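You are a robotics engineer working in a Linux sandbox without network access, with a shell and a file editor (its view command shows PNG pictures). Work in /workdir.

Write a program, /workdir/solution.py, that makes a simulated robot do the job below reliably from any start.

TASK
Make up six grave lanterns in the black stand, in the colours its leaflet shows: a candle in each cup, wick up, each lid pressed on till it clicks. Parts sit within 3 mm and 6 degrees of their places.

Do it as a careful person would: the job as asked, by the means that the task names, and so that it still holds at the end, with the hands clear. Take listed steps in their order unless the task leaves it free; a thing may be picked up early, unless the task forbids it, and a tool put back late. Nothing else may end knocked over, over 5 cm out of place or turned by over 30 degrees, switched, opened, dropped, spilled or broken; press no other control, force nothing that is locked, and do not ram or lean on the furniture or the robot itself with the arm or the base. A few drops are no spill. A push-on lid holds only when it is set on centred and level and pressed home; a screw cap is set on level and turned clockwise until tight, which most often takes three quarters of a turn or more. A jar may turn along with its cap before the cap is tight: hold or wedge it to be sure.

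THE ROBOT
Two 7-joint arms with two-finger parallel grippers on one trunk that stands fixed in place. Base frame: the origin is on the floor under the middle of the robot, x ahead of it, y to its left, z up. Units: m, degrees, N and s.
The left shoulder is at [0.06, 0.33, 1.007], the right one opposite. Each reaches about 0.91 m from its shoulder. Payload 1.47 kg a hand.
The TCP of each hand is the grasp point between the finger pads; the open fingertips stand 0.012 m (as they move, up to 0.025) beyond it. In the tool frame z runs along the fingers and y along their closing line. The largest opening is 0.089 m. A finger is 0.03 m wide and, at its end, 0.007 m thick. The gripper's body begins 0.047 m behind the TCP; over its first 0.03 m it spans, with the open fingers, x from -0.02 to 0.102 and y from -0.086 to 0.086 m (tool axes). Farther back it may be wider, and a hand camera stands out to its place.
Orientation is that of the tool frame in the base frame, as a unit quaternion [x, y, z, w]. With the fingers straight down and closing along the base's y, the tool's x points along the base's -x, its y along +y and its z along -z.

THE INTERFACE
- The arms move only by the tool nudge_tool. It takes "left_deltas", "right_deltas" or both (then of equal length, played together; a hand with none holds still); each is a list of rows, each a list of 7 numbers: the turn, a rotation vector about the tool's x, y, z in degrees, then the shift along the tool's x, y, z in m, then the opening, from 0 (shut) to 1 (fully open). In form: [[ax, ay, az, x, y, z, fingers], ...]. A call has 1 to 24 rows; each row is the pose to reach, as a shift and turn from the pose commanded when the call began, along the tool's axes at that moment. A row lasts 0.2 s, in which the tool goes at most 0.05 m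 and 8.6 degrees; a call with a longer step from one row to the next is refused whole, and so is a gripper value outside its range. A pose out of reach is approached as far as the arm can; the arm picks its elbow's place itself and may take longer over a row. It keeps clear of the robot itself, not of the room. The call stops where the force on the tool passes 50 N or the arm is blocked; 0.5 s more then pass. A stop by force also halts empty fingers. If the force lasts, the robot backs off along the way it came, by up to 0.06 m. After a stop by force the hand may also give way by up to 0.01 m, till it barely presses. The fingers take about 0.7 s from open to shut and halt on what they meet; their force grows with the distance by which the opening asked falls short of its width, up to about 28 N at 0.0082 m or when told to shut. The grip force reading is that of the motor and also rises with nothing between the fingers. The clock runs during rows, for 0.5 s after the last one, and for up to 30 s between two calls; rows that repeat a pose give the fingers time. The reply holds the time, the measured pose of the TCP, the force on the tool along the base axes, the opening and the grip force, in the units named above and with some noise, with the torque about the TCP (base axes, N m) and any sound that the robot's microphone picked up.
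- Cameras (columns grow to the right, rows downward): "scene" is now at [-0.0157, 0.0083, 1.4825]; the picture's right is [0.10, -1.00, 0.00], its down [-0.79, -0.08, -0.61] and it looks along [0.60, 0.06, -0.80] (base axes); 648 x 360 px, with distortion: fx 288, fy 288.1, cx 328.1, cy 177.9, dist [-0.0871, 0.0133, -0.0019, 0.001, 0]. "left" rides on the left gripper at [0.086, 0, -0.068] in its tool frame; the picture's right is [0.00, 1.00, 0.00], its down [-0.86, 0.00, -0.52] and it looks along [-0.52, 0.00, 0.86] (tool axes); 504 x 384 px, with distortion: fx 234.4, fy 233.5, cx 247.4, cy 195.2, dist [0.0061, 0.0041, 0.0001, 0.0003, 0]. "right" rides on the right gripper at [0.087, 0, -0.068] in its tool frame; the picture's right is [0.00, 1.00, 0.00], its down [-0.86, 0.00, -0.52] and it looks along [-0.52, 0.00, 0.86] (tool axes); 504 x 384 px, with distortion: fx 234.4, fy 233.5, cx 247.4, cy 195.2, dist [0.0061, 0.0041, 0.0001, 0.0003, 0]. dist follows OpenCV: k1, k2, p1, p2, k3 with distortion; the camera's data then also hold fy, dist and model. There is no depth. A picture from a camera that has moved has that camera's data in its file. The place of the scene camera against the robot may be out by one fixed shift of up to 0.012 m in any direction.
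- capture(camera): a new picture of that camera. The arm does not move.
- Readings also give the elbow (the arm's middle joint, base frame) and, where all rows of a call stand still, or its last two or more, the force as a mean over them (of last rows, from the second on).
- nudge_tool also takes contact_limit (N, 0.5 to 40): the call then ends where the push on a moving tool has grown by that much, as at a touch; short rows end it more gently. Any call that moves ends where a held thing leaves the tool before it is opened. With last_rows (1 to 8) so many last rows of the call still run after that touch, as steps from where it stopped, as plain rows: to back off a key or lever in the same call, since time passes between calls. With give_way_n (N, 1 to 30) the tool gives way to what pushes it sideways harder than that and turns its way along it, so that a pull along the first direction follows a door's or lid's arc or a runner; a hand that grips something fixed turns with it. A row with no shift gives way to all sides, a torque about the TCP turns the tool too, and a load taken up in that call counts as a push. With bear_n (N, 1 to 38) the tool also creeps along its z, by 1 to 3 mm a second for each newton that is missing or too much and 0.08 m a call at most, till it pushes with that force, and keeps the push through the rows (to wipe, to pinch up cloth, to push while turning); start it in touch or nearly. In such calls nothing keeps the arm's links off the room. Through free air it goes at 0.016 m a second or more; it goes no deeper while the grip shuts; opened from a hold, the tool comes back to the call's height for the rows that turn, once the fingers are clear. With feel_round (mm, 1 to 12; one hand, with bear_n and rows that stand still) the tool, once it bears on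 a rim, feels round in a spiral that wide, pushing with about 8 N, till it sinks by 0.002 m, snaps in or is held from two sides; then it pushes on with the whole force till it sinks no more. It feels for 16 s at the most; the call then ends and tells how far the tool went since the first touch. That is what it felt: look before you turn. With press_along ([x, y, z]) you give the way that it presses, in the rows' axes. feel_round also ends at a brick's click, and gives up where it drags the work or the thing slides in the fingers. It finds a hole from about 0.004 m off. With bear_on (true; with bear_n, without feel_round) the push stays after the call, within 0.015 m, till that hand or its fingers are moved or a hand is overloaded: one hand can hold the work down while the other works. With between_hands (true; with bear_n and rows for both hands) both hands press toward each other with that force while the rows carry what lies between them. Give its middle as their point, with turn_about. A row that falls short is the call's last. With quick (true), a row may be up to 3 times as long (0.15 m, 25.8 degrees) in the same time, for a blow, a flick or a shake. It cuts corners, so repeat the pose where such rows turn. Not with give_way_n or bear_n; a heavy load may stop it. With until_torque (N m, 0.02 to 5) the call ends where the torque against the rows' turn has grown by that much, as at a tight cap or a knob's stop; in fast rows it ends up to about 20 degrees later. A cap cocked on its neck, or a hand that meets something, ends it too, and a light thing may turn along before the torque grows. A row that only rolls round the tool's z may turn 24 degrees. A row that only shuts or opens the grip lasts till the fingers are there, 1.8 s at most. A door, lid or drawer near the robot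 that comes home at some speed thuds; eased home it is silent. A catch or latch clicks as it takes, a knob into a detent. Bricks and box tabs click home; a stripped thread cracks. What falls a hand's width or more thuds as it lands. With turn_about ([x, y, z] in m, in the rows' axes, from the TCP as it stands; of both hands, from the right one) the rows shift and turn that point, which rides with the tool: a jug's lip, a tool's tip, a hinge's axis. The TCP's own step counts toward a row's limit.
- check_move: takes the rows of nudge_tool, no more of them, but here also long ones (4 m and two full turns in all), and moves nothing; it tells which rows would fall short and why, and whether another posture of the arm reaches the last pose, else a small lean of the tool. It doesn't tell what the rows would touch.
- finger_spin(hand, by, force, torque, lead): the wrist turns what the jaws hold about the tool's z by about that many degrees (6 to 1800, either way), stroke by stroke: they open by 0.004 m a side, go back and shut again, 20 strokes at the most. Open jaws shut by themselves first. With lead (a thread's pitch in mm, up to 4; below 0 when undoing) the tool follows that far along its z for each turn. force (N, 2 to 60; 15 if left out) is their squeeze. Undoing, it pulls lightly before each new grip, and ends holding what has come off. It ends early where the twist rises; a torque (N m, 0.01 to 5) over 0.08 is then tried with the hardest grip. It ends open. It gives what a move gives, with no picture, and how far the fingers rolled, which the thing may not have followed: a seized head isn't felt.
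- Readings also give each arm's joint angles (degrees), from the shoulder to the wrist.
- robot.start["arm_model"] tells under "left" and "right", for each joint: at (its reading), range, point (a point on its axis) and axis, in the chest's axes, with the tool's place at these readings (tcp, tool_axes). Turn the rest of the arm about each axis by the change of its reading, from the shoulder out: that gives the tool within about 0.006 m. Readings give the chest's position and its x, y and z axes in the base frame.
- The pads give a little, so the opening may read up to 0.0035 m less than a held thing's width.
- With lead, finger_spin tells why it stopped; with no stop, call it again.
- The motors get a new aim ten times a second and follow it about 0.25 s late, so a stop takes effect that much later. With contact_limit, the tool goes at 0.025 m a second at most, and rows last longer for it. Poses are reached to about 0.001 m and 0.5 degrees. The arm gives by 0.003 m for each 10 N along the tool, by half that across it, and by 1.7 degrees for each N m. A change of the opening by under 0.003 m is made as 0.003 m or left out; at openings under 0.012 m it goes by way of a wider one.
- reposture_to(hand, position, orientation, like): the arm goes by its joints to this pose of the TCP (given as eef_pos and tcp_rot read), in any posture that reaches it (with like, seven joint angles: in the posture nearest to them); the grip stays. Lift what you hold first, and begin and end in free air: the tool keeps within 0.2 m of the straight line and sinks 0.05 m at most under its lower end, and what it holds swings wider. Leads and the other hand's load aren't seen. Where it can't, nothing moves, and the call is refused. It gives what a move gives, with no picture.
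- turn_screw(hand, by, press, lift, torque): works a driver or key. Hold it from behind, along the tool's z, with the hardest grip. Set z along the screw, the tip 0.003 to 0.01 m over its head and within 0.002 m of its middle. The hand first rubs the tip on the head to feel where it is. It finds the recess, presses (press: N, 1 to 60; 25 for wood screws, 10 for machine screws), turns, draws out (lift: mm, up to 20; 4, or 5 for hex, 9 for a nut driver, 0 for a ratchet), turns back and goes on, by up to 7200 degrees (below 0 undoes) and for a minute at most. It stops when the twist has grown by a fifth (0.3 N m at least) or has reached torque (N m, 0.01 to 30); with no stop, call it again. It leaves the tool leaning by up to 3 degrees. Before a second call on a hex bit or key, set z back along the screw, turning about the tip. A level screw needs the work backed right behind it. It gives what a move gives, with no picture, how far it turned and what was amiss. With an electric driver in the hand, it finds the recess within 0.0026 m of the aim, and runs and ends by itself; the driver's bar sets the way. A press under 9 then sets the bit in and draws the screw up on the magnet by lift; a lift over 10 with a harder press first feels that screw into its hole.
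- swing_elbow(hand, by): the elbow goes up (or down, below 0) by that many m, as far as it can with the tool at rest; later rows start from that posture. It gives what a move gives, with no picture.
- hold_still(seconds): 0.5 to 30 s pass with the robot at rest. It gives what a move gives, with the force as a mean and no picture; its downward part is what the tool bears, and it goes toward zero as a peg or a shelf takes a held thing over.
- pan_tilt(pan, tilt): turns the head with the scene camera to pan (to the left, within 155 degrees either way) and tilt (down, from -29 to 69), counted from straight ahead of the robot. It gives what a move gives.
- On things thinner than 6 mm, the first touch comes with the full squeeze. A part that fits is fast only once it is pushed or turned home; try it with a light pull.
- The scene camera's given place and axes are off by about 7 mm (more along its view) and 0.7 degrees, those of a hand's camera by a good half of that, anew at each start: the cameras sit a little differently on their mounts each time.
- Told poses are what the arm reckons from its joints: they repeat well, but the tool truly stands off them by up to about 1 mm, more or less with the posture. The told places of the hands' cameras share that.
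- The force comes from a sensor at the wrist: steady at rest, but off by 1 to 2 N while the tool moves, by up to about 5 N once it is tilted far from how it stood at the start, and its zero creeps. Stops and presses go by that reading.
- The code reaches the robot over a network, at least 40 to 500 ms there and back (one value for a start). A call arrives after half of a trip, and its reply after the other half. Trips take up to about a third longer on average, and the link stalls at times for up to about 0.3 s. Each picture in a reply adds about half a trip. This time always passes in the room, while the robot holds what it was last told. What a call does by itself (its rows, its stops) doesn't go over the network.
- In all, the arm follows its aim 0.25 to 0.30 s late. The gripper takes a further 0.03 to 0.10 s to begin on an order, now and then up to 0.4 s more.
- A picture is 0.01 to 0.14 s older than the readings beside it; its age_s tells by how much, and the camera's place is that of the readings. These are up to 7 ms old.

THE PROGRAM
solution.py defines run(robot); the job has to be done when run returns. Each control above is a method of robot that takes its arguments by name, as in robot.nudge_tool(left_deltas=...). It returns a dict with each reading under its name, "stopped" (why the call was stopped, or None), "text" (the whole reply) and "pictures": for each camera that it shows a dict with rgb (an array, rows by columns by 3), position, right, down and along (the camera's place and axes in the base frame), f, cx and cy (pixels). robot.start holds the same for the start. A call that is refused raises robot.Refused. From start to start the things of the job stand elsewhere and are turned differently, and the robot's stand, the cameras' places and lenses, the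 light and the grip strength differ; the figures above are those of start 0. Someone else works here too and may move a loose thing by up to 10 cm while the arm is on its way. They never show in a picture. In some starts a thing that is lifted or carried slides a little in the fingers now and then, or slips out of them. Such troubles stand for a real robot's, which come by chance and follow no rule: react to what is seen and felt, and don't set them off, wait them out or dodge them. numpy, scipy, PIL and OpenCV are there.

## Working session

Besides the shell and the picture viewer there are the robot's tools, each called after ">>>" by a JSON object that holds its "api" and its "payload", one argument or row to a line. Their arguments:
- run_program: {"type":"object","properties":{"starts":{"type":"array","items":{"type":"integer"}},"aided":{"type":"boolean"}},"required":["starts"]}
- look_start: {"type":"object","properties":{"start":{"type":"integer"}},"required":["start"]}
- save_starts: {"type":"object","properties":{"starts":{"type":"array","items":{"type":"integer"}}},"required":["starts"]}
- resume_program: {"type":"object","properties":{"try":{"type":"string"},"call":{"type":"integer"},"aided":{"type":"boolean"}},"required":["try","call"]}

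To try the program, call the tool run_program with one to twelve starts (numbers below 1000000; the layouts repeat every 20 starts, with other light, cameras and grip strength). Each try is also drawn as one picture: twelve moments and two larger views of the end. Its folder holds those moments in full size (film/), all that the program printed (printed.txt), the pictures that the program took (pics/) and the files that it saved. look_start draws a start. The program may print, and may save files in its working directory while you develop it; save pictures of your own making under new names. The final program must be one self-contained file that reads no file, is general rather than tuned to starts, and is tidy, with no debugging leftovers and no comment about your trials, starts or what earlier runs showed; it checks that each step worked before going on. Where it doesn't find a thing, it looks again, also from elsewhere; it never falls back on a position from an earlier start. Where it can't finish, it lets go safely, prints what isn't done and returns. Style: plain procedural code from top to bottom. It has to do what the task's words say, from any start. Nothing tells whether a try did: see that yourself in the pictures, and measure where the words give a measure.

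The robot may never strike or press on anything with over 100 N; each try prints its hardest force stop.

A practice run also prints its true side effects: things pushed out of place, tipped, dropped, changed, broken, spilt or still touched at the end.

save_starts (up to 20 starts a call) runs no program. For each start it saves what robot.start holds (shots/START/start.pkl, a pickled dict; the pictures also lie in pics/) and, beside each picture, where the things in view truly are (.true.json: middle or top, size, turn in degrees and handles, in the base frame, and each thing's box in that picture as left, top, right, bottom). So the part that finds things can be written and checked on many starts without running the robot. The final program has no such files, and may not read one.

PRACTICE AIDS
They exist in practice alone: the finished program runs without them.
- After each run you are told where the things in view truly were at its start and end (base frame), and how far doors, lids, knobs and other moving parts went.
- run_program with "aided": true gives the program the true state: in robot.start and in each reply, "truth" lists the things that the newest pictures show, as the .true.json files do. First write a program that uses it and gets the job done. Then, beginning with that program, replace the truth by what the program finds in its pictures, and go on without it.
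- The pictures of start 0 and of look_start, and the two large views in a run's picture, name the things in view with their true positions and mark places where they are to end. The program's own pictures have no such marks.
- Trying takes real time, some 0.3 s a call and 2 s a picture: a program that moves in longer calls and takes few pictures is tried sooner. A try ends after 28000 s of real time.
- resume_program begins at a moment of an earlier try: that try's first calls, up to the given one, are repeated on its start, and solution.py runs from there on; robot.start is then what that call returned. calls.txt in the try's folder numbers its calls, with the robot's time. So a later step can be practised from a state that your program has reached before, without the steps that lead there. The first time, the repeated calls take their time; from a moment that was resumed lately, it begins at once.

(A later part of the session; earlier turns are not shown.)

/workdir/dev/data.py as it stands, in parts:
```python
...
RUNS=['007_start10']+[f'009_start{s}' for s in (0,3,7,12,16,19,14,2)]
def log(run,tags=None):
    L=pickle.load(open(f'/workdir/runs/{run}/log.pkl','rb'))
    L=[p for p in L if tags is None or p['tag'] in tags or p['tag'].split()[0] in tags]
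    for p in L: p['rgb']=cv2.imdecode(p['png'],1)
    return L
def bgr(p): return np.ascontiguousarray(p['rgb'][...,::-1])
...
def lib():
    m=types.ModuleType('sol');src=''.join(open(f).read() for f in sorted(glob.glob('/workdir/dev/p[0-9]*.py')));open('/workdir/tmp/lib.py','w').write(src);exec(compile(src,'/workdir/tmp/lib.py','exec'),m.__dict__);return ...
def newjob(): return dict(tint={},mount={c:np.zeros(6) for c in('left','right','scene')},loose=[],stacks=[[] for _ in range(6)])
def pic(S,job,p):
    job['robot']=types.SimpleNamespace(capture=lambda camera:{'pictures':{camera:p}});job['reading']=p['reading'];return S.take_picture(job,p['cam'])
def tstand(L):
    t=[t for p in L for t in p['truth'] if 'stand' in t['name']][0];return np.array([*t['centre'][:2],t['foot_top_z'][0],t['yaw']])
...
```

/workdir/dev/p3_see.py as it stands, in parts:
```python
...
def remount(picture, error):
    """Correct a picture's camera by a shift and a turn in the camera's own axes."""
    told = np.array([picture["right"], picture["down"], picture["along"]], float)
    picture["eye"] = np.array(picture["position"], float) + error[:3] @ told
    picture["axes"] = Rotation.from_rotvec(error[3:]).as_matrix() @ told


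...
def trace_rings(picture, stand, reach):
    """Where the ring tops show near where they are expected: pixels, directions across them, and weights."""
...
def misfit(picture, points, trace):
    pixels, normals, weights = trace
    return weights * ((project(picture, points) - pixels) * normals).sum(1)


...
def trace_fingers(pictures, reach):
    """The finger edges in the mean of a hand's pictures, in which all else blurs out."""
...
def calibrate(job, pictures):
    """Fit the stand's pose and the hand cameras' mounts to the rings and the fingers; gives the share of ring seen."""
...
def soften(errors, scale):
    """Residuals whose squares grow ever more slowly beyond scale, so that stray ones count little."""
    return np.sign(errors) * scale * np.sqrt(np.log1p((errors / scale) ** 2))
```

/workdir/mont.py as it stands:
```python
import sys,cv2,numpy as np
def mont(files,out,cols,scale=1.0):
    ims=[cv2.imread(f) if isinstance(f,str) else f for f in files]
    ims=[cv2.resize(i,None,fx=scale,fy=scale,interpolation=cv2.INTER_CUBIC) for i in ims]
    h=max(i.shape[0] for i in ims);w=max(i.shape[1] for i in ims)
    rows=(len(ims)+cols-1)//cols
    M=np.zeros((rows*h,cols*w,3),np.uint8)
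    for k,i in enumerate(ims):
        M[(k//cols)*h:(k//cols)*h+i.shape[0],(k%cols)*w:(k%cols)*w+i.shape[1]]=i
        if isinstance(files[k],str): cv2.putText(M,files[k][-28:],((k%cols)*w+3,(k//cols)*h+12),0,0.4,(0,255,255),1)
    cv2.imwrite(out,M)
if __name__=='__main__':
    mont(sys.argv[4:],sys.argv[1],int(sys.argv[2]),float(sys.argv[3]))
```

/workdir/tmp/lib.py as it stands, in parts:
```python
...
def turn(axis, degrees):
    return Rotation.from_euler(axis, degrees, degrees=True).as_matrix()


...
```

```bash
cd /workdir; cat dev/p3_see.py dev/p4_plan.py
```

```text
# ---------------------------------------------------------------- pictures

def circle(count):
    angles = np.arange(count) * 2 * np.pi / count
    return np.stack([np.cos(angles), np.sin(angles), 0 * angles], -1)


def remount(picture, error):
    """Correct a picture's camera by a shift and a turn in the camera's own axes."""
    told = np.array([picture["right"], picture["down"], picture["along"]], float)
    picture["eye"] = np.array(picture["position"], float) + error[:3] @ told
    picture["axes"] = Rotation.from_rotvec(error[3:]).as_matrix() @ told


def project(picture, points):
    local = (points - picture["eye"]) @ picture["axes"].T
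    depth = np.maximum(local[..., 2], 0.01)
    x, y = np.clip(local[..., 0] / depth, -3, 3), np.clip(local[..., 1] / depth, -3, 3)
    k1, k2, p1, p2, k3 = picture["dist"]
    r = np.minimum(x * x + y * y, 2.6)
    gain = 1 + r * (k1 + r * (k2 + r * k3))
    u = x * gain + 2 * p1 * x * y + p2 * (r + 2 * x * x)
    v = y * gain + 2 * p2 * x * y + p1 * (r + 2 * y * y)
    return np.stack([picture["f"] * u + picture["cx"], picture["fy"] * v + picture["cy"]], -1)


def sight_lines(picture, pixels):
    lens = np.array([[picture["f"], 0, picture["cx"]], [0, picture["fy"], picture["cy"]], [0, 0, 1]])
    flat = cv2.undistortPoints(np.array(pixels, float).reshape(-1, 1, 2), lens, np.array(picture["dist"], float))[:, 0]
    return np.c_[flat, np.ones(len(flat))] @ picture["axes"]


def at_height(picture, pixels, height):
    lines = sight_lines(picture, pixels)
    return picture["eye"] + lines * (height - picture["eye"][2]) / np.minimum(lines[:, 2:], -0.01)


def sample(image, pixels):
    """The image's values at pixels, zero outside it."""
    flat = pixels.reshape(-1, 2).astype(np.float32)
    padded = np.resize(flat, (-(-len(flat) // 512), 512, 2))
    values = cv2.remap(image, padded, None, cv2.INTER_LINEAR)
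    return values.reshape(-1, *image.shape[2:])[:len(flat)].reshape(*pixels.shape[:-1], *image.shape[2:])


def shadow(picture, clouds, grow=0):
    """The mask of the pixels that convex clouds of points cover."""
    mask = np.zeros(picture["image"].shape[:2], np.uint8)
    for points in clouds:
        cv2.fillConvexPoly(mask, cv2.convexHull(project(picture, points).round().astype(np.int32)), 1)
    return cv2.dilate(mask, np.ones((2 * grow + 1,) * 2, np.uint8)).astype(np.float32)


def ramp(value, none, full):
    return np.clip((value - none) / (full - none), 0, 1).astype(np.float32)


def tints(image):
    logs = np.log(image + 6)
    return logs[..., 0] - logs[..., 1], logs[..., 2] - logs[..., 1], logs.max(-1)


def table_tint(image):
    """Redness, blueness and brightness of the green table top, against which the other colours are judged."""
    red, blue, light = tints(cv2.GaussianBlur(image, (0, 0), 2))
    green = (red < -0.04) & (red > -0.35) & (blue < 0.02) & (blue > -0.3) & (red + blue < -0.14) & (light > 4.3)
    return [np.median(tint[green] if green.any() else tint) for tint in (red, blue, light)]


def colour_maps(image, reference):
    """How much each pixel looks like each kind of thing, from 0 to 1."""
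    red, blue, light = (tint - base for tint, base in zip(tints(image), reference))
    golden = ramp(-blue - 1.1 * red, -0.05, 0.1)
    return {
        "red": ramp(red, 0.55, 0.9) * ramp(blue + 0.3 * red, -0.2, 0),
        "blue": ramp(blue, 0.3, 0.55) * ramp(red, 0.2, 0),
        "yellow": ramp(blue, -0.45, -0.9) * golden,
        "gold": ramp(blue, -0.18, -0.42) * golden,
        "white": (ramp(red + 0.4 * blue, 0.05, 0.11) * ramp(red - blue, 0.46, 0.34) * ramp(red, 0.36, 0.28)
                  * ramp(blue, 0.28, 0.2) * ramp(light, -0.9, -0.5)),
        "table": (ramp(np.abs(red + 0.4 * blue), 0.11, 0.05) * ramp(np.abs(blue), 0.2, 0.1)
                  * ramp(light, -0.9, -0.6)),
        "blueness": blue.astype(np.float32),
        "light": light.astype(np.float32),
    }


def take_picture(job, camera):
    picture = dict(job["robot"].capture(camera=camera)["pictures"][camera], camera=camera)
    picture.setdefault("fy", picture["f"])
    picture.setdefault("dist", np.zeros(5))
    image = picture["image"] = cv2.GaussianBlur(np.asarray(picture.pop("rgb"), np.float32), (0, 0), 0.7)
    if camera not in job["tint"]:
        job["tint"][camera] = table_tint(image)
    picture.update(colour_maps(image, job["tint"][camera]))
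    remount(picture, job["mount"][camera])
    if camera in HANDS:
        picture["tool"], picture["opening"] = tool_pose(job, camera), job["reading"][camera + "_opening"]
    mask_fingers(picture)
    return picture


def mask_fingers(picture):
    clouds = []
    if "tool" in picture:
        place, axes = picture["tool"]
        for tip, pad, link in finger_blocks(picture["opening"]):
            root = link * [1, 0.25, 1] + [0, 0, -0.025]
            clouds += [place + np.vstack(cloud) @ axes.T for cloud in ([tip, pad], [link, link[[0, 5]] * [1, 0.7, 1], root])]
    picture["clear"] = 1 - shadow(picture, clouds, 2)


def peak(scores, offsets):
    """For each row of scores, the offset of its highest point, between the samples, and its height."""
    rows, best = np.arange(len(scores)), scores[:, 1:-1].argmax(1) + 1
    before, top, after = (scores[rows, best + k] for k in (-1, 0, 1))
    shift = np.clip((after - before) / np.maximum(2 * (2 * top - before - after), 1e-6), -0.5, 0.5)
    return offsets[best] + shift * (offsets[1] - offsets[0]), top


def across_line(picture, points, along, outward):
    """Pixels of points on a line in space, and the picture's direction across that line, toward outward."""
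    pixels = project(picture, points)
    normals = unit(project(picture, points + 1e-4 * along) - pixels + 1e-9)[:, ::-1] * [1, -1]
    sign = np.sign(((project(picture, points + 1e-4 * outward) - pixels) * normals).sum(1, keepdims=True))
    return pixels, normals * sign


# ---------------------------------------------------------------- the stand and the cameras' mounts

RING_RAYS = np.tile(circle(28), (len(SEATS), 1))
RING_POINTS = np.repeat(SEATS, 28, 0) + RING_RADIUS * RING_RAYS + RING_HEIGHT * UP


def ridges(picture):
    """Thin bright colourless lines on a dark ground, as the tops of the rings are."""
    if "ridges" not in picture:
        grey = picture["image"].min(2)
        ground = cv2.GaussianBlur(picture["image"].max(2), (0, 0), 3)
        picture["ridges"] = np.tanh(2 * (grey - cv2.GaussianBlur(grey, (0, 0), 3)) / (ground + 15))
    return picture["ridges"]


def search_stand(pictures, heights):
    """Score and rough pose (x, y, table height, yaw) of the best match of the six rings anywhere on the table."""
    cell = 0.004
    grid = block(np.arange(0.3, 1.0, cell), np.arange(-0.5, 0.5, cell), [0.0]).reshape(250, -1, 3)
    span = np.hypot(*np.mgrid[-8:9, -8:9]) * cell
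    kernel = np.exp(-((span - RING_RADIUS) / 0.003) ** 2).astype(np.float32)
    best = (-np.inf, None)
    for height in heights:
        tiers = {}
        for level in set(SEATS[:, 2]):
            flat = sum(sample(np.maximum(ridges(picture), 0), project(picture, grid + (height + level + RING_HEIGHT) * UP))
                       for picture in pictures) / len(pictures)
            rings = cv2.filter2D(flat, -1, kernel / kernel.sum()) - cv2.GaussianBlur(flat, (0, 0), 2)
            tiers[level] = np.sqrt(np.maximum(rings, 0))
        for yaw in range(-180, 180, 3):
            shifts = (SEATS @ turn("z", yaw).T / cell).round().astype(int)
            score = np.mean([np.roll(tiers[seat[2]], (-j, -i), (0, 1)) for seat, (i, j, _) in zip(SEATS, shifts)], 0)
            if score.max() > best[0]:
                best = (score.max(), np.array([*grid.reshape(-1, 3)[score.argmax(), :2], height, yaw]))
    return best


def ring_points(stand):
    return stand[:3] + RING_POINTS @ turn("z", stand[3]).T


def trace_rings(picture, stand, reach):
    """Where the ring tops show near where they are expected: pixels, directions across them, and weights."""
    rays = RING_RAYS @ turn("z", stand[3]).T
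    pixels, normals = across_line(picture, ring_points(stand), np.cross(UP, rays), rays)
    offsets = np.arange(-reach, reach + 0.1, 0.5)
    lines = pixels[:, None] + offsets[:, None] * normals[:, None]
    found, strength = peak(sample(ridges(picture), lines), offsets)
    seen = sample(picture["clear"], lines).min(1) > 0.99
    return pixels + found[:, None] * normals, normals, ramp(strength, 0.08, 0.3) * seen


def misfit(picture, points, trace):
    pixels, normals, weights = trace
    return weights * ((project(picture, points) - pixels) * normals).sum(1)


def finger_edges(opening):
    """Points on the outline of the open fingers as the hand's camera sees it, with directions along and out."""
    y, z = opening / 2, fingertip(opening)
    edges = ([[(FE[0], y + d, z), (0, 1, 0), (1, 0, 1)] for d in (0.0032, 0.004, 0.0048, 0.0056)]
             + [[(x, y + FE[1], z), (1, 0, 0), (0, -1, 0)] for x in (0.007, 0.002, -0.003, -0.008)]
             + [[(FE[2], y, z - d), (0, 0, 1), (0, -1, 0)] for d in (0.010, 0.018, 0.026)]
             + [[(0.015, y + FE[3], z - d), (0, 0, 1), (0, 1, 0)] for d in (0.004, 0.007, 0.010)])
    return np.moveaxis(np.vstack([edges, np.array(edges) * [1, -1, 1]]), 1, 0)
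FE=np.array([.015,0,-.0145,.0075])

def trace_fingers(pictures, reach):
    """The finger edges in the mean of a hand's pictures, in which all else blurs out."""
    first, (place, axes) = pictures[0], pictures[0]["tool"]
    points, along, outward = finger_edges(first["opening"]) @ axes.T
    pixels, normals = across_line(first, place + points, along, outward)
    mean = np.mean([picture["image"].mean(2) for picture in pictures], 0)
    offsets = np.arange(-reach, reach + 0.1, 0.5)
    profile = sample(mean, pixels[:, None] + offsets[:, None] * normals[:, None])
    found, strength = peak(np.gradient(profile, 0.5, axis=1), offsets)
    return place + points, (pixels + found[:, None] * normals, normals, ramp(strength, 4, 10))


def calibrate(job, pictures):
    """Fit the stand's pose and the hand cameras' mounts to the rings and the fingers; gives the share of ring seen."""
    hands = [hand for hand in HANDS if any(picture["camera"] == hand for picture in pictures)]
    spread = np.array([0.004] * 3 + [0.007] * 3)
    stand_spread, first = np.array([0.03, 0.03, 0.03, 10]), job["stand"].copy()

    def apply(values):
        job["stand"] = first + values[:4] * stand_spread
        for k, hand in enumerate(hands):
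            job["mount"][hand] = values[4 + 6 * k:10 + 6 * k] * spread
        for picture in pictures:
            remount(picture, job["mount"][picture["camera"]])

    def residuals(values):
        apply(values)
        rings, sags = ring_points(job["stand"]), 0.0005 * values[4 + 6 * len(hands):].reshape(-1, 3)
        errors = np.concatenate([misfit(*args) for args in zip(pictures, rings + sags[:, None], ring_traces)])
        edges = np.concatenate([misfit(own[0], *trace) for own, trace in zip(by_hand, finger_traces)])
        return np.r_[values, soften(errors, reach / 6), 2.5 * soften(edges, reach / 3)]

    by_hand = [[picture for picture in pictures if picture["camera"] == hand] for hand in hands]
    values = np.zeros(4 + 6 * len(hands) + 3 * len(pictures))
    for reach in (11, 8, 5, 2.5, 2.5):
        ring_traces = [trace_rings(picture, job["stand"], reach) for picture in pictures]
        finger_traces = [trace_fingers(own, 1.8 * reach) for own in by_hand]
        values = least_squares(residuals, values, max_nfev=8).x
        apply(values)
    return float(np.max([np.mean(weights > 0.5) for _, _, weights in ring_traces]))


def soften(errors, scale):
    """Residuals whose squares grow ever more slowly beyond scale, so that stray ones count little."""
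    return np.sign(errors) * scale * np.sqrt(np.log1p((errors / scale) ** 2))


# ---------------------------------------------------------------- choosing grips and ways

SWINGS = np.arange(-130, 131, 10.0)
LEANS = np.arange(0, 51, 5.0)
LEAN_COST = {"cup": (LEANS / 40) ** 2, "candle": (LEANS / 40) ** 2, "lid": (LEANS / 16) ** 2}
PLAY_TAKE, PLAY_LEAVE = 0.014, 0.008
TOO_COSTLY = 6.0


def seat_place(job, seat):
    return job["stand"][:3] + turn("z", job["stand"][3]) @ SEATS[seat]


def grip_place(kind, foot, axes):
    """Where the TCP goes to hold an upright part; a leaning pad meets it nearer to its lower corner."""
    rise = axes[..., 2, 0]
    cross = -0.008 * np.clip(rise / 0.42, -1, 1)
    height = TIP_HEIGHT[kind] + 0.015 * np.abs(rise) + cross * rise
    return foot + height[..., None] * UP - cross[..., None] * axes[..., 0] - fingertip(WIDTH[kind]) * axes[..., 2]


def grip_table(job, hand, kind, foot, play, lift, skip):
    """For each lean, the best heading for holding an upright part at foot, and its cost."""
    headings = bearing(hand, foot) + SWINGS
    axes = attitude(headings[None, :], LEANS[:, None])
    places = grip_place(kind, foot, axes)
    cost = (crowding(job, places, axes, WIDTH[kind] + play, skip) + (SWINGS / 110) ** 2
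            + np.maximum(strain(hand, places, axes), strain(hand, places + lift * UP, axes)))
    return cost.min(1), headings[cost.argmin(1)]


def take_table(job, hand, part):
    return grip_table(job, hand, part["kind"], part["foot"], PLAY_TAKE, 0.07, [part])


def seat_table(job, hand, kind, seat):
    foot = seat_place(job, seat) + max(SEAT_HEIGHT[kind], MOUTH_HEIGHT[kind] - TIP_HEIGHT[kind] - 0.006) * UP
    lift = seat_place(job, seat)[2] + MOUTH_HEIGHT[kind] + 0.03 - foot[2]
    return grip_table(job, hand, kind, foot, PLAY_LEAVE, lift, job["stacks"][seat])


def join_tables(kind, hand, take, leave):
    cost = take[0] + leave[0] + LEAN_COST[kind]
    best = cost.argmin()
    return {"cost": cost[best], "hand": hand, "take": attitude(take[1][best], LEANS[best]),
            "leave": attitude(leave[1][best], LEANS[best])}


def find_way(job, hand, goal, goal_axes, load=None):
    """Poses that lead up, across and down to a goal, clear of things with the hand and the points of its load."""
    start, start_axes = tool_pose(job, hand)
    ends = np.array([heading_lean(start_axes), heading_lean(goal_axes)])
    for end, place in zip(ends, (start, goal)):
        end[0] = (end[0] - bearing(hand, place) + 180) % 360 - 180 + bearing(hand, place)
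    points = hand_points(job["reading"][hand + "_opening"])[0][::2]
    if load is not None:
        points = np.vstack([points, load])
    count = int(max(np.linalg.norm((goal - start)[:2]) / 0.02, np.abs(ends[1] - ends[0]).max() / 8, 2)) + 1
    share = np.linspace(0, 1, count)[:, None]
    angles = ends[0] + share * (ends[1] - ends[0])
    axes = attitude(angles[:, 0], angles[:, 1])
    line = start + share * (goal - start)
    inward = unit((shoulder(hand) - (start + goal) / 2) * [1, 1, 0])
    best = (np.inf, None)
    for bow in (0, 0.06, -0.06, 0.13, 0.2):
        for rise in np.arange(0, 0.25, 0.015):
            cost = 8 * rise + 5 * abs(bow)
            if cost >= best[0]:
                break
            places = line + bow * np.sin(np.pi * share) * inward
            places[:, 2] = np.maximum(line[:, 2], min(start[2], goal[2]) + rise)
            room = room_at(job, places[:, None] + points @ np.swapaxes(axes, 1, 2)).min(1)
            wanted = np.full(count, 0.025)
            wanted[[0, -1]] = 0.01
            cost += 30 * np.maximum(1 - room / wanted, 0).max() ** 2 + 0.5 * strain(hand, places, axes).max()
            if cost < best[0]:
                best = (cost, places)
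    keep = np.unique(np.linspace(0, count - 1, 5).round().astype(int))
    return [(best[1][i], axes[i]) for i in keep] + [(goal, goal_axes)]


def view_pose(job, hand, target, distance, swing=0, lean=25):
    """A comfortable pose, near the given swing and lean, from which the hand's camera looks at a target."""
    axes = attitude(bearing(hand, target) + SWINGS[None, :], LEANS[:, None])
    places = target - axes @ (CAMERA_MOUNT + distance * CAMERA_AIM)
    cost = (strain(hand, places, axes) + crowding(job, places - 0.015 * UP, axes, FULL_OPENING)
            + ((SWINGS[None, :] - swing) / 20) ** 2 + ((LEANS[:, None] - lean) / 20) ** 2)
    best = np.unravel_index(cost.argmin(), cost.shape)
    return places[best], axes[best]
```

```bash
cd /workdir; cat dev/e4.py dev/data.py dev/t1.py
```

```text
import pickle
MAP_CORNER=(0.2,-0.7);MAP_CELL=0.008
LOG=[]
def brief(job,h,tag=''):
    r=job['reading'];print(tag,h[0],'t',r['time'],r[h+'_eef_pos'],'F',r[h+'_contact_force'],'op',r[h+'_opening'],r[h+'_gripper_force'],'J',np.round(r[h+'_joint angles']).astype(int),(r['stopped'] or '')[:18],job['heard']);job['heard']=''
def snap(job,h,tag):
    r=job['robot'].capture(camera=h);p=dict(r['pictures'][h]);p['png']=cv2.imencode('.png',p.pop('rgb'))[1]
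    p.update(cam=h,tag=tag,truth=r['truth'],reading={k:v for k,v in job['reading'].items() if k not in('pictures','truth','text')});LOG.append(p)
    out=[]
    for t in r['truth']:
        k=t['name'].split()[-1]
        if k=='stand': job['stand']=np.array([*t['centre'][:2],t['foot_top_z'][0],t['yaw']]);job['table']=t['foot_top_z'][0]
        elif k in PROFILE: out.append(dict(kind=k,colour=t['name'].split()[0],foot=np.array([*t['centre'][:2],t['centre'][2]-(.036 if k=='candle' else HEIGHT[k]/2)]),axis=turn('y',t['tilt'])@UP,tilt=t['tilt']))
    return out
def view(target,d,head,lean):
    R=attitude(head,lean);return target-R@(np.array([.086,0,-.068])+d*np.array([-.42,0,.907])),R
def park(job,h):
    follow(job,h,find_way(job,h,np.array([.48,.62*SIDE[h],1.05]),attitude(35*SIDE[h],15)))
def near(L,p,kind): return min([q for q in L if q['kind']==kind] or [dict(foot=p+9,tilt=-1)],key=lambda q:np.linalg.norm(q['foot']-p))
def run(robot):
    try: run2(robot);print(' '*2100)
    finally: pickle.dump(LOG,open('log.pkl','wb'))
def run2(robot):
    job=dict(robot=robot,reading=robot.start,heard='',opening={h:FULL_OPENING for h in HANDS},loose=[],stacks=[[] for _ in SEATS],clutter=np.ones((2,2,2)))
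    def add(L):
        for q in L:
            if all(np.linalg.norm(q['foot']-o['foot'])>.01 for o in job['loose']): job['loose'].append(q)
    for h in HANDS:
        s=SIDE[h];note(job,robot.reposture_to(hand=h,position=[.48,.62*s,1.05],orientation=list(Rotation.from_matrix(attitude(35*s,15)).as_quat()),like=[-85,35,90,110,-30,60,20]));brief(job,h,'park')
    note(job,robot.pan_tilt(pan=3,tilt=45));add(snap(job,'scene','scene'))
    for h in HANDS:
        s=SIDE[h];y0=job['stand'][1]
        for x,y in((.45,.36),(.66,.34),(.64,.10),(.45,.10)):
            p=np.array([x,y0+s*y,1.06]);follow(job,h,[(p,attitude(bearing(h,p)*.5,28))]);add(snap(job,h,'survey'))
        c=job['stand'][:3]+.04*UP
        for sw,lean,d in((0,30,.22),(-60,15,.25),(65,15,.25)):
            p,R=view_pose(job,h,c,d,sw,lean);follow(job,h,find_way(job,h,p,R));brief(job,h,'calib %.1f'%strain(h,p,R));add(snap(job,h,'calib'))
        if h=='right':
            for x in (.7,.5):
                follow(job,h,find_way(job,h,np.array([x,y0-.36,.97]),attitude(0,25)));add(snap(job,h,'extra'))
        park(job,h)
    print(len(job['loose']))
    last=None
    for kind in PROFILE:
        todo=list(range(6))
        while todo:
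            seats=[s for s in todo if s<3 or kind!='cup'] or todo
            parts=[p for p in job['loose'] if p['kind']==kind]
            if not parts:break
            TT={(h,i):take_table(job,h,p) for h in HANDS for i,p in enumerate(parts)}
            ST={(h,s):seat_table(job,h,kind,s) for h in HANDS for s in seats}
            PL=[[min((join_tables(kind,h,TT[h,i],ST[h,s]) for h in HANDS),key=lambda q:q['cost']) for i in range(len(parts))] for s in seats]
            C=np.array([[PL[a][i]['cost']+(1e5 if kind=='cup' and p['colour']!=['red','blue','red','yellow','red','yellow'][s] else 0) for i,p in enumerate(parts)] for a,s in enumerate(seats)])
            A,I=linear_sum_assignment(C);k=np.argmin([C[a,i]+.5*(PL[a][i]['hand']!=last) for a,i in zip(A,I)])
            seat,part,pl=seats[A[k]],parts[I[k]],PL[A[k]][I[k]];todo.remove(seat);h=pl['hand']
            print('==',kind,seat,h,part['foot'],'cost %.1f'%pl['cost'],heading_lean(pl['take']).round(),heading_lean(pl['leave']).round())
            if last and last!=h: park(job,last)
            last=h;R=pl['take']
            job['opening'][h]=WIDTH[kind]+PLAY_TAKE
            for _ in range(3):
                g=grip_place(kind,part['foot'],R)
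                follow(job,h,find_way(job,h,g+(HEIGHT[kind]-TIP_HEIGHT[kind]+.025)*UP,R))
                L=[q for q in snap(job,h,'hover '+kind) if all(o is part or np.linalg.norm(o['foot']-q['foot'])>.01 for o in job['loose']) and q['foot'][2]<job['table']+.01]
                q=near(L,part['foot'],kind)
                if np.linalg.norm(q['foot']-part['foot'])<.001 or q['tilt']<0:break
                print('MOVED',part['foot'],q['foot']);part['foot']=q['foot']
            follow(job,h,[(g,R)],step=.01);settle(job,h,g,R);set_fingers(job,h,WIDTH[kind]-SQUEEZE[kind]);brief(job,h,'grip')
            def inhand(tag):
                p,A=tool_pose(job,h);e=p+A@off;q=near(snap(job,h,tag+' '+kind),e,kind)
                print('    ',tag,'dev',((q['foot']-e)*1000).round(1),q['tilt'],job['reading'][h+'_opening'],job['heard'],'SLID' if np.linalg.norm(q['foot']-e)>.0025 or q['tilt']>1 else '')
            off=R.T@(part['foot']-g);inhand('gripped')
            job['loose']=[o for o in job['loose'] if o is not part]
            follow(job,h,[(g+.07*UP,R)],step=.02);inhand('lifted')
            R=pl['leave'];sp=seat_place(job,seat);g=grip_place(kind,sp+(MOUTH_HEIGHT[kind]+.004)*UP,R)
            t=np.arange(8)*np.pi/4;load=off+RADIUS[kind]*np.stack([np.cos(t),np.sin(t),0*t],1)@R
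            a=g-.04*unit(R[:,0]*[1,1,0])+.02*UP
            while room_at(job,a+load@R.T).min()<.015:a=a+.005*UP
            follow(job,h,find_way(job,h,a,R,load));inhand('approach')
            sp=seat_place(job,seat) if kind=='cup' or not job['stacks'][seat] else job['stacks'][seat][0]['foot'];g=grip_place(kind,sp+(MOUTH_HEIGHT[kind]+.004)*UP,R)
            follow(job,h,[(np.r_[g[:2],a[2]],R),(g,R)],step=.015);settle(job,h,g,R);inhand('above')
            if job['reading'][h+'_opening']<WIDTH[kind]-.004:
                print('LOST');follow(job,h,[(g+.12*UP,R)]);park(job,h);print([(q['kind'],q['foot'],q['tilt']) for q in snap(job,'scene','lost') if q['kind']==kind]);continue
            e=grip_place(kind,sp+SEAT_HEIGHT[kind]*UP,R)
            follow(job,h,[(e-.003*UP,R)],step=.003,contact_limit=5);brief(job,h,'down %.1f'%((tool_pose(job,h)[0]-e)[2]*1000))
            set_fingers(job,h,WIDTH[kind]+PLAY_LEAVE);p=tool_pose(job,h)[0];follow(job,h,[(p+(HEIGHT[kind]-TIP_HEIGHT[kind]+.025)*UP,R)],step=.02)
            q=near(snap(job,h,'after '+kind),sp+SEAT_HEIGHT[kind]*UP,kind);print('    placed',((q['foot']-seat_place(job,seat))*1000).round(1),q['tilt'])
            job['stacks'][seat].append(q if np.linalg.norm(q['foot']-sp)<.07 else dict(kind=kind,foot=sp+SEAT_HEIGHT[kind]*UP,axis=UP))
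            if kind=='lid':
                set_fingers(job,h,0);tip=R@np.array([-.014*(R[2,0]>.02),0,fingertip(0)]);top=sp+.091*UP
                follow(job,h,[(top-tip+.008*UP,R)],step=.01);follow(job,h,[(top-tip-.003*UP,R)],step=.002,contact_limit=4);brief(job,h,'touch %.1f'%((tool_pose(job,h)[0]-top+tip)[2]*1000))
                for f in(15,25,38):
                    send(job,h,np.zeros((8,6)),bear_n=f,press_along=[float(v) for v in -R[2]]);hd=job['heard'];brief(job,h,'press %.1f'%((tool_pose(job,h)[0]-top+tip)[2]*1000))
                    if hd:break
                follow(job,h,[(top-tip+.05*UP,R)],step=.02);q=near(snap(job,h,'pressed'),top,kind);print('    pressed',((q['foot']-seat_place(job,seat))*1000).round(1),q['tilt'])
    park(job,last);snap(job,'scene','end')
import pickle,cv2,numpy as np,sys,glob
sys.path.insert(0,'/workdir')
from mont import mont
RUNS=['007_start10']+[f'009_start{s}' for s in (0,3,7,12,16,19,14,2)]
def log(run,tags=None):
    L=pickle.load(open(f'/workdir/runs/{run}/log.pkl','rb'))
    L=[p for p in L if tags is None or p['tag'] in tags or p['tag'].split()[0] in tags]
    for p in L: p['rgb']=cv2.imdecode(p['png'],1)
    return L
def bgr(p): return np.ascontiguousarray(p['rgb'][...,::-1])
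import types
def lib():
    m=types.ModuleType('sol');src=''.join(open(f).read() for f in sorted(glob.glob('/workdir/dev/p[0-9]*.py')));open('/workdir/tmp/lib.py','w').write(src);exec(compile(src,'/workdir/tmp/lib.py','exec'),m.__dict__);return m
def newjob(): return dict(tint={},mount={c:np.zeros(6) for c in('left','right','scene')},loose=[],stacks=[[] for _ in range(6)])
def pic(S,job,p):
    job['robot']=types.SimpleNamespace(capture=lambda camera:{'pictures':{camera:p}});job['reading']=p['reading'];return S.take_picture(job,p['cam'])
def tstand(L):
    t=[t for p in L for t in p['truth'] if 'stand' in t['name']][0];return np.array([*t['centre'][:2],t['foot_top_z'][0],t['yaw']])
def show(p): return np.ascontiguousarray(p['image'][...,::-1].clip(0,255).astype(np.uint8))
np.set_printoptions(suppress=True,linewidth=200)
from data import *
import time
S=lib();FR=[];RR=[]
for run in RUNS:
    job=newjob();L=log(run,['scene','survey','calib']);P=[pic(S,job,p) for p in L];T=tstand(L);k=np.array([1e3,1e3,1e3,1])
    t=time.time();sc,job['stand']=S.search_stand(P[:1],[.74]);a=((job['stand']-T)*k).round(0)
    sc2,job['stand']=S.search_stand([P[3],P[4],P[10],P[11]],np.arange(.70,.79,.01));b=((job['stand']-T)*k).round(0);t1=time.time()-t
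    q=S.calibrate(job,P[1:])
    print(run[4:],'%.2f'%sc,a,'%.2f'%sc2,b,'%.2f'%q,((job['stand']-T)*k).round(1),[(job['mount'][h]*1000).round(1).tolist() for h in S.HANDS],'%.1f %.1f'%(t1,time.time()-t))
    for h in S.HANDS:
        own=[p for p in P if p['camera']==h];FR.append(S.misfit(own[0],*S.trace_fingers(own,4)))
    for p in P[1:]:
        if p['tag']=='calib':
            tr=S.trace_rings(p,job['stand'],3);RR.append(S.misfit(p,S.ring_points(job['stand']),tr).reshape(6,28))
print(np.mean(FR,0).round(1).reshape(2,-1),np.std(FR,0).round(1).reshape(2,-1),sep='\n')
RR=np.array(RR);C=S.circle(28);print(RR.mean((0,2)).round(2),(2*RR*C[:,0]).mean((0,2)).round(2),(2*RR*C[:,1]).mean((0,2)).round(2),RR.std())
```

```bash
cd /workdir/dev; time python t1.py
```

```text
start10 0.65 [-9.  7. -5.  1.] 0.50 [  3.  -1. -15.   1.] 1.00 [ 0.4 -0.5 -1.8  0.4] [[1.6, 0.5, -8.2, 4.4, -3.4, -0.3], [0.3, -3.7, -2.5, -3.0, 1.5, 4.5]] 0.5 2.4
start0 0.60 [ -1. -15.  -2.   0.] 0.51 [-1.  1. -2.  0.] 1.00 [-0.3 -0.5 -2.5 -0.1] [[2.1, -4.0, -5.6, 2.7, 9.7, 2.5], [-1.4, -0.7, 6.8, -0.7, 0.4, -3.9]] 0.4 2.4
start3 0.65 [ 7.  6. -9.  0.] 0.57 [-1. -2.  1.  0.] 1.00 [ 0.4 -0.4 -2.7 -0.1] [[-1.9, 0.2, 0.3, 0.9, 0.6, -0.9], [-2.9, -2.5, -1.2, 3.7, -7.0, -1.4]] 0.4 2.4
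start7 0.58 [  3. -10.   0.   2.] 0.54 [3. 2. 0. 2.] 1.00 [ 0.1  0.1 -2.2 -0. ] [[3.8, -0.0, 0.7, 1.9, -0.3, 4.3], [-1.7, 1.3, 5.2, 3.1, -4.0, -0.9]] 0.4 2.5
start12 0.60 [ 2.  3. -7.  0.] 0.50 [ 6. -1.  3.  0.] 1.00 [ 0.3 -0.2 -2.7  0.5] [[3.8, 3.2, 5.7, 8.9, 6.5, -0.8], [0.7, -0.0, 0.8, 5.1, 3.8, 5.1]] 0.5 2.5
start16 0.63 [16. -1.  4.  0.] 0.44 [  4.   3. -16.   0.] 1.00 [ 0.2 -0.1 -2.8 -0.4] [[4.7, -0.7, 0.3, 6.8, -7.7, 8.1], [-2.8, -0.6, 5.2, 1.9, 2.8, 8.5]] 0.5 2.6
start19 0.59 [10.  0.  1.  1.] 0.50 [-2.  0. -9.  1.] 1.00 [-0.1  0.3 -2.4  0.1] [[2.2, -1.3, 8.5, 3.9, -0.8, -1.9], [-1.3, 0.2, -4.3, -2.4, 0.9, -2.3]] 0.4 2.6
start14 0.60 [-14.   0.   2.  -1.] 0.52 [ 2.  0. -8. -1.] 1.00 [ 0.2 -0.7 -1.9 -0. ] [[1.5, 2.1, -7.9, 3.5, 2.6, 4.7], [-2.1, -3.5, -8.9, 4.3, -3.6, -2.6]] 0.5 2.5
start2 0.60 [-9. 15.  3.  1.] 0.53 [ 3.  3. -7. -2.] 1.00 [ 1.1  0.4 -2.5  0.2] [[3.5, -0.3, 2.2, -0.3, -1.4, 5.7], [0.1, -0.9, -0.8, 5.0, 0.6, -5.9]] 0.5 2.5
[[ 0.2  0.1  0.1  0.1 -0.1 -0.1 -0.  -0.   0.  -0.   0.1  0.  -0.1 -0.1]
 [ 0.1  0.   0.   0.  -0.2 -0.1 -0.1 -0.1  0.1  0.   0.  -0.1 -0.1 -0.1]]
[[0.1 0.1 0.1 0.1 0.2 0.1 0.2 0.2 0.1 0.2 0.2 0.1 0.1 0.2]
 [0.1 0.1 0.1 0.1 0.1 0.2 0.2 0.1 0.2 0.2 0.2 0.1 0.2 0.1]]
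[0.08 0.08 0.07 0.09 0.08 0.07] [ 0.04 -0.03 -0.12 -0.09 -0.11 -0.11] [0.02 0.03 0.04 0.15 0.16 0.18] 0.36462507509917486
real	0m25.502s
user	0m40.580s
sys	0m0.304s
```

```bash
cd /workdir/dev; cat ../mont.py; rm -f ../tmp/*.png; python - <<'E'
from data import *
L=log('009_start0',['scene','survey','calib'])
mont([bgr(p) for p in L[1:13]],'/workdir/tmp/a.png',4) if False else None
import inspect
ims=[bgr(p) for p in L[1:13]]
cv2.imwrite('/workdir/tmp/a.png',np.vstack([np.hstack(ims[i:i+4]) for i in (0,4,8)]))
E
```

```text
import sys,cv2,numpy as np
def mont(files,out,cols,scale=1.0):
    ims=[cv2.imread(f) if isinstance(f,str) else f for f in files]
    ims=[cv2.resize(i,None,fx=scale,fy=scale,interpolation=cv2.INTER_CUBIC) for i in ims]
    h=max(i.shape[0] for i in ims);w=max(i.shape[1] for i in ims)
    rows=(len(ims)+cols-1)//cols
    M=np.zeros((rows*h,cols*w,3),np.uint8)
    for k,i in enumerate(ims):
        M[(k//cols)*h:(k//cols)*h+i.shape[0],(k%cols)*w:(k%cols)*w+i.shape[1]]=i
        if isinstance(files[k],str): cv2.putText(M,files[k][-28:],((k%cols)*w+3,(k//cols)*h+12),0,0.4,(0,255,255),1)
    cv2.imwrite(out,M)
if __name__=='__main__':
    mont(sys.argv[4:],sys.argv[1],int(sys.argv[2]),float(sys.argv[3]))
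```

View /workdir/tmp/a.png

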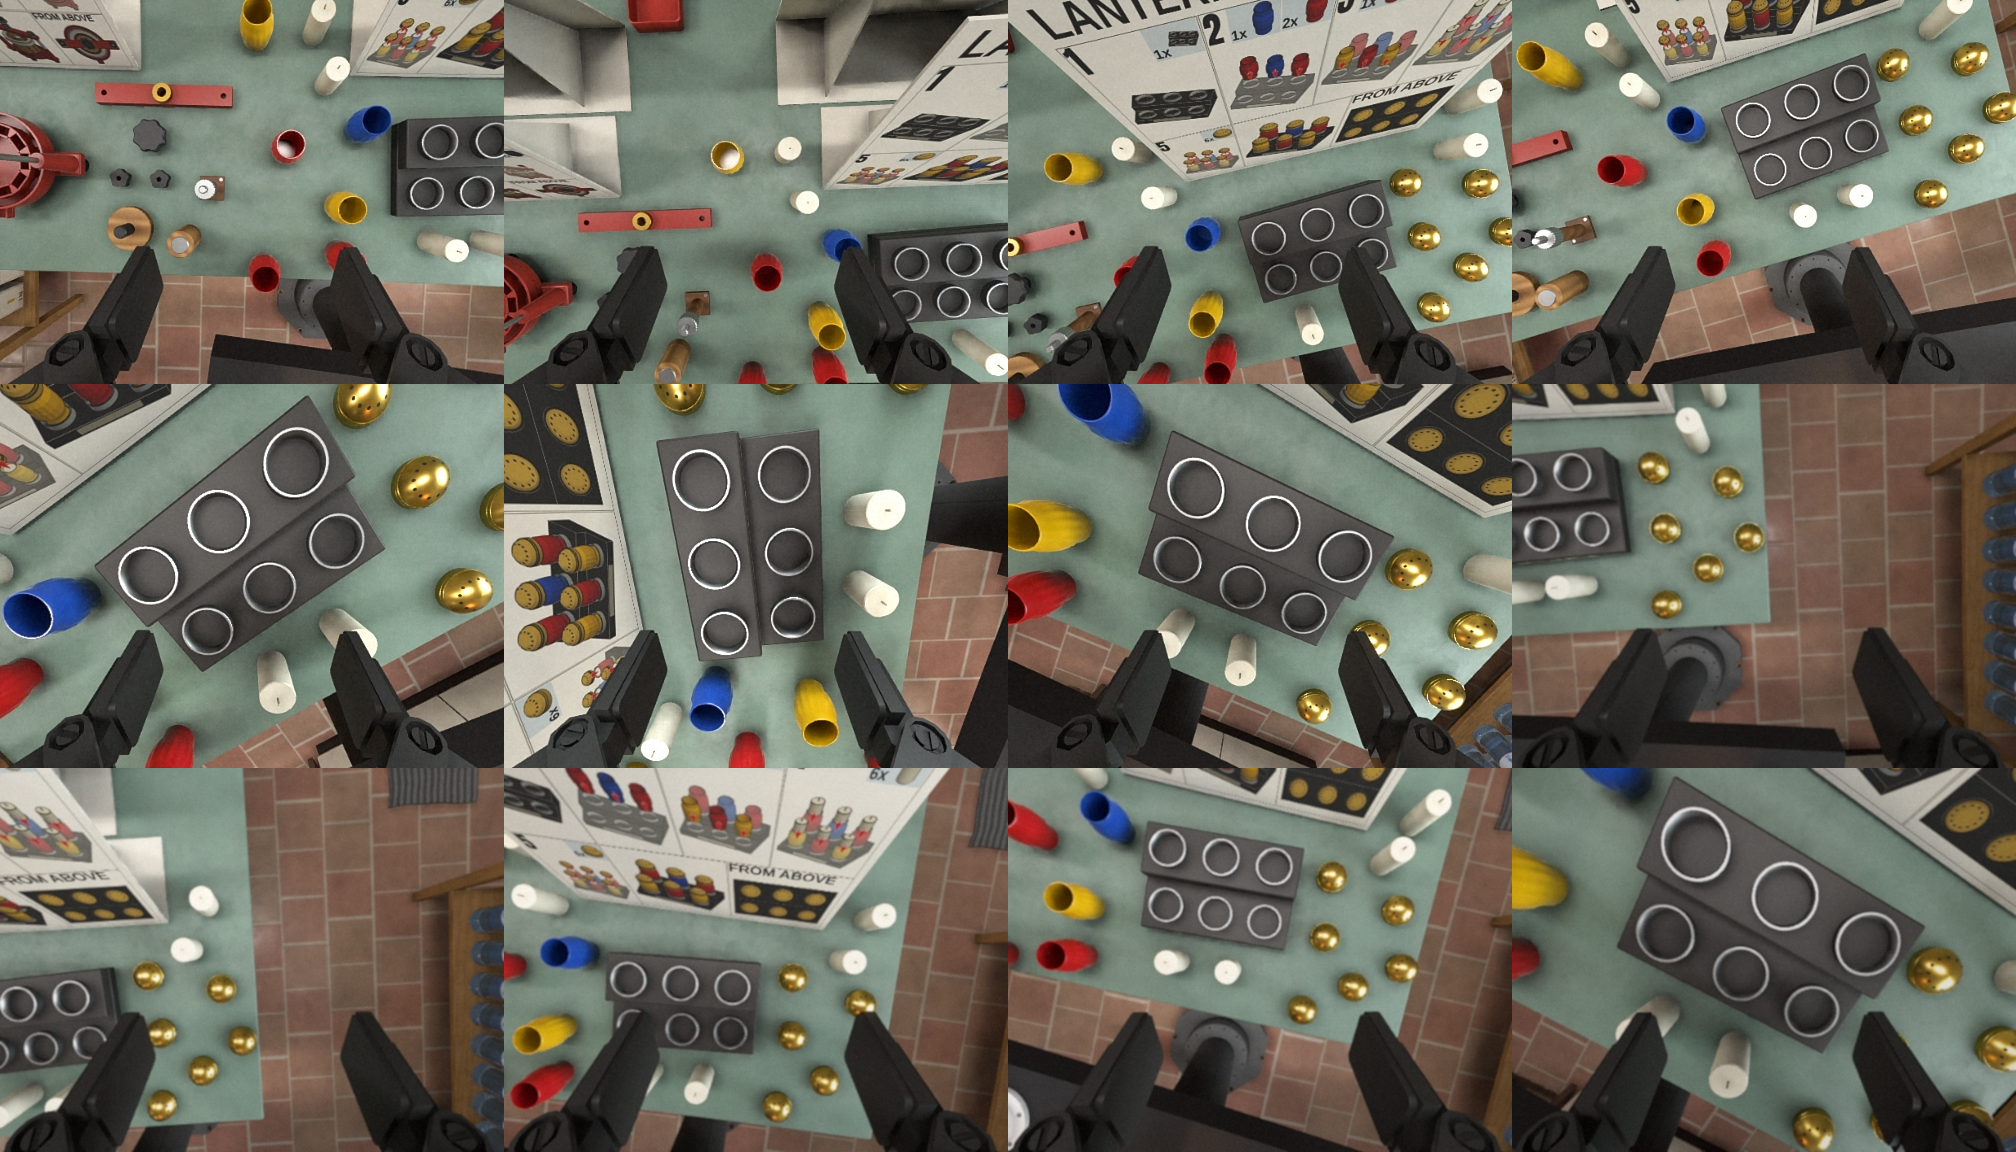

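```bash
cd /workdir/dev; python - <<'E'
from data import *
L=log('009_start0')
print([t for t in L[0]['truth'] if 'stand' in t['name']])
print([t for t in L[-1]['truth']][:8])
print([p['tag'] for p in L])
print({k:v for k,v in L[3].items() if k not in('png','rgb','truth','reading')})
E
cat > t2.py <<'E'
from data import *
from scipy.optimize import least_squares
S=lib()
D=[]
for run in RUNS:
    job=newjob();L=log(run,['survey','calib']);P=[pic(S,job,p) for p in L];T=tstand(L)
    job['stand']=T.copy();S.calibrate(job,P)
    tr=[S.trace_rings(p,job['stand'],2.5) for p in P]
    ft={h:S.trace_fingers([p for p in P if p['camera']==h],4) for h in S.HANDS}
    for p in P:
        for k in list(p):
            if isinstance(p[k],np.ndarray) and p[k].size>1000: del p[k]
    # free fit: stand(4), mounts(12), geometry: pitch,row,tier,radius
    def res(v,usef):
        out=[]
        seats=np.array([[i*(.08+v[16]),y*(1+v[17]/.04),z+(v[18] if z>.03 else 0)] for y,z in((.04,.046),(-.04,.022)) for i in(-1,0,1)])
        RP=np.repeat(seats,28,0)+(S.RING_RADIUS+v[19])*S.RING_RAYS+.012*S.UP
        pts=T[:3]+v[:3]+RP@S.turn('z',T[3]+v[3]).T
        for p,t in zip(P,tr):
            S.remount(p,v[4:10] if p['camera']=='left' else v[10:16]);out.append(S.soften(S.misfit(p,pts,t),.5))
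        if usef:
            for h in S.HANDS: out.append(2.5*S.misfit([p for p in P if p['camera']==h][0],*ft[h]))
        return np.concatenate(out+[v[4:16]/.01*.3])
    for usef in (0,1):
        v=least_squares(res,np.r_[job['stand']-T,job['mount']['left'],job['mount']['right'],0,0,0,0],args=(usef,),x_scale=.001).x
        print(run[4:],usef,(v[:3]*1e3).round(1),(v[4:16]*1e3).round(1),(v[16:]*1e3).round(1))
E
python t2.py
```

```text
[{'name': 'lantern stand', 'centre': [0.569, 0.067, 0.771], 'size': [0.244, 0.16, 0.058], 'yaw': -81.0, 'tilt': 0, 'foot_top_z': [0.742, 0.8]}]
[{'name': 'lantern stand', 'centre': [0.569, 0.066, 0.771], 'size': [0.244, 0.16, 0.058], 'yaw': -81.0, 'tilt': 0, 'foot_top_z': [0.742, 0.8]}, {'name': 'red lantern cup', 'centre': [0.53, 0.06, 0.799], 'size': [0.054, 0.054, 0.07], 'yaw': -149.0, 'tilt': 0, 'foot_top_z': [0.764, 0.834]}, {'name': 'wax candle', 'centre': [0.607, 0.073, 0.828], 'size': [0.036, 0.036, 0.072], 'yaw': 53.0, 'tilt': 0, 'foot_top_z': [0.792, 0.864]}, {'name': 'blue lantern cup', 'centre': [0.608, 0.073, 0.823], 'size': [0.054, 0.054, 0.07], 'yaw': -75.0, 'tilt': 0, 'foot_top_z': [0.788, 0.858]}, {'name': 'wax candle', 'centre': [0.597, 0.15, 0.828], 'size': [0.036, 0.036, 0.072], 'yaw': -114.0, 'tilt': 0, 'foot_top_z': [0.792, 0.864]}, {'name': 'red lantern cup', 'centre': [0.621, -0.006, 0.823], 'size': [0.054, 0.054, 0.07], 'yaw': -179.0, 'tilt': 0, 'foot_top_z': [0.788, 0.858]}, {'name': 'wax candle', 'centre': [0.542, -0.019, 0.804], 'size': [0.036, 0.036, 0.072], 'yaw': 110.0, 'tilt': 0, 'foot_top_z': [0.768, 0.84]}, {'name': 'yellow lantern cup', 'centre': [0.542, -0.019, 0.799], 'size': [0.054, 0.054, 0.07], 'yaw': -111.0, 'tilt': 0, 'foot_top_z': [0.764, 0.834]}]
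['scene', 'survey', 'survey', 'survey', 'survey', 'calib', 'calib', 'calib', 'survey', 'survey', 'survey', 'survey', 'calib', 'calib', 'calib', 'extra', 'extra', 'hover cup', 'gripped cup', 'lifted cup', 'approach cup', 'above cup', 'after cup', 'hover cup', 'gripped cup', 'lifted cup', 'approach cup', 'above cup', 'after cup', 'hover cup', 'gripped cup', 'lifted cup', 'approach cup', 'above cup', 'after cup', 'hover cup', 'gripped cup', 'lifted cup', 'approach cup', 'above cup', 'after cup', 'hover cup', 'gripped cup', 'lifted cup', 'approach cup', 'above cup', 'after cup', 'hover cup', 'gripped cup', 'lifted cup', 'approach cup', 'above cup', 'after cup', 'hover candle', 'gripped candle', 'lifted candle', 'approach candle', 'above candle', 'after candle', 'hover candle', 'gripped candle', 'lifted candle', 'approach candle', 'above candle', 'after candle', 'hover candle', 'gripped candle', 'lifted candle', 'approach candle', 'above candle', 'after candle', 'hover candle', 'gripped candle', 'lifted candle', 'approach candle', 'above candle', 'after candle', 'hover candle', 'gripped candle', 'lifted candle', 'approach candle', 'above candle', 'after candle', 'hover candle', 'gripped candle', 'lifted candle', 'approach candle', 'above candle', 'after candle', 'hover lid', 'gripped lid', 'lifted lid', 'approach lid', 'above lid', 'after lid', 'pressed', 'hover lid', 'gripped lid', 'lifted lid', 'approach lid', 'above lid', 'after lid', 'pressed', 'hover lid', 'gripped lid', 'lifted lid', 'approach lid', 'above lid', 'after lid', 'pressed', 'end']
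{'position': array([0.6853, 0.1612, 1.1602]), 'right': array([-0.1288, -0.9916,  0.004 ]), 'down': array([-0.9899,  0.1288,  0.059 ]), 'along': array([-0.059 ,  0.0036, -0.9982]), 'f': 234.4, 'cx': 247.4, 'cy': 195.2, 'fy': 233.5, 'dist': array([0.0061, 0.0041, 0.0001, 0.0003, 0.    ]), 'model': 'radial', 'age_s': 0.124, 'cam': 'left', 'tag': 'survey'}
start10 0 [ 0.2 -0.7  2.5] [  1.3   2.6 -12.1   0.7  -4.5  -0.6  -0.   -1.8  -6.2  -6.3   0.4   3.6] [-0.1 -0.   0.2 -0.1]
start10 1 [ 0.4 -0.7 -1.7] [ 1.6  0.5 -8.3  4.3 -3.4 -1.   0.3 -3.7 -2.4 -2.5  0.8  4. ] [ 0.   0.  -0.1 -0.1]
start0 0 [-0.5 -0.7  0.1] [ 2.4 -2.6 -8.4  0.8 10.2  3.6 -0.5  0.8  4.8 -3.4  2.1 -3.9] [ 0.1  0.1  0.  -0.1]
start0 1 [-0.4 -0.6 -2.5] [ 2.1 -4.  -5.6  3.5  9.6  2.7 -1.4 -0.8  6.8  0.5 -0.8 -4.7] [ 0.1  0.1 -0.2 -0.1]
start3 0 [ 0.  -0.3 -0. ] [-2.4  1.9 -2.1 -2.2 -0.5 -1.7 -3.1 -1.6 -3.   3.2 -6.5 -2.4] [-0.1 -0.  -0.1 -0.1]
start3 1 [ 0.2 -0.4 -2.4] [-2.   0.1  0.3  1.9  0.2 -1.2 -2.9 -2.6 -1.1  4.8 -6.8 -1.6] [-0.   0.  -0.3 -0.1]
start7 0 [-0.1 -0.2  0.5] [ 3.8  1.5 -1.7 -1.  -1.   3.9 -1.   2.5  2.9  1.7 -3.  -2.1] [-0.  -0.   0.1 -0.1]
start7 1 [-0.  -0.1 -2.2] [ 3.8 -0.   0.8  2.1 -0.5  3.8 -1.7  1.3  5.2  4.  -4.8 -1.7] [ 0.1  0.  -0.1 -0.1]
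start12 0 [-0.1 -0.4 -0.7] [ 4.1  4.   4.   8.1  6.4 -1.1  1.1  1.6 -0.8  2.5  4.5  5. ] [ 0.   0.  -0.1 -0.1]
start12 1 [ 0.  -0.3 -2.8] [ 3.9  3.1  5.8  9.9  6.5 -1.5  0.7 -0.2  0.9  7.   3.6  4.6] [ 0.1  0.1 -0.2 -0.1]
start16 0 [-0.1 -0.2  1.3] [ 4.9  1.2 -3.5  3.8 -8.   7.9 -2.4  0.4  1.6  1.2  4.1  8.4] [-0.  -0.   0.1 -0.1]
start16 1 [ 0.  -0.2 -2.3] [ 4.7 -0.8  0.3  7.5 -8.6  7.4 -2.8 -0.7  5.1  2.8  2.9  8.5] [-0.1 -0.  -0.  -0.1]
start19 0 [-0.3  0.4 -0.9] [ 1.6 -0.2  7.3  2.  -2.5 -1.8 -1.2  0.9 -5.7 -3.1  1.5 -2.4] [ 0.   0.   0.1 -0.1]
start19 1 [-0.2  0.3 -2.7] [ 2.2 -1.3  8.5  4.8 -0.8 -1.4 -1.3  0.2 -4.3 -1.9  0.7 -2.3] [ 0.1  0.   0.2 -0.1]
start14 0 [-0.2 -0.6  0.2] [  1.7   2.9 -10.    2.5   3.1   4.1  -2.6  -3.  -10.4   4.3  -3.7  -2.8] [-0.   0.  -0.  -0.1]
start14 1 [-0.  -0.7 -1.3] [ 1.4  2.  -8.   3.9  1.8  4.  -2.  -3.7 -8.8  5.2 -2.7 -2.4] [-0.1 -0.  -0.1 -0.2]
start2 0 [ 0.7  0.2 -0.7] [ 3.4  0.3  1.  -0.7 -2.5  5.6 -0.   0.4 -2.4  3.1  0.3 -6.2] [-0.   0.  -0.  -0.1]
start2 1 [ 0.9  0.3 -2.3] [ 3.4 -0.4  2.3  0.4 -1.9  5.6  0.2 -1.  -0.8  6.1  1.  -6.1] [ 0.   0.  -0.1 -0.1]
```

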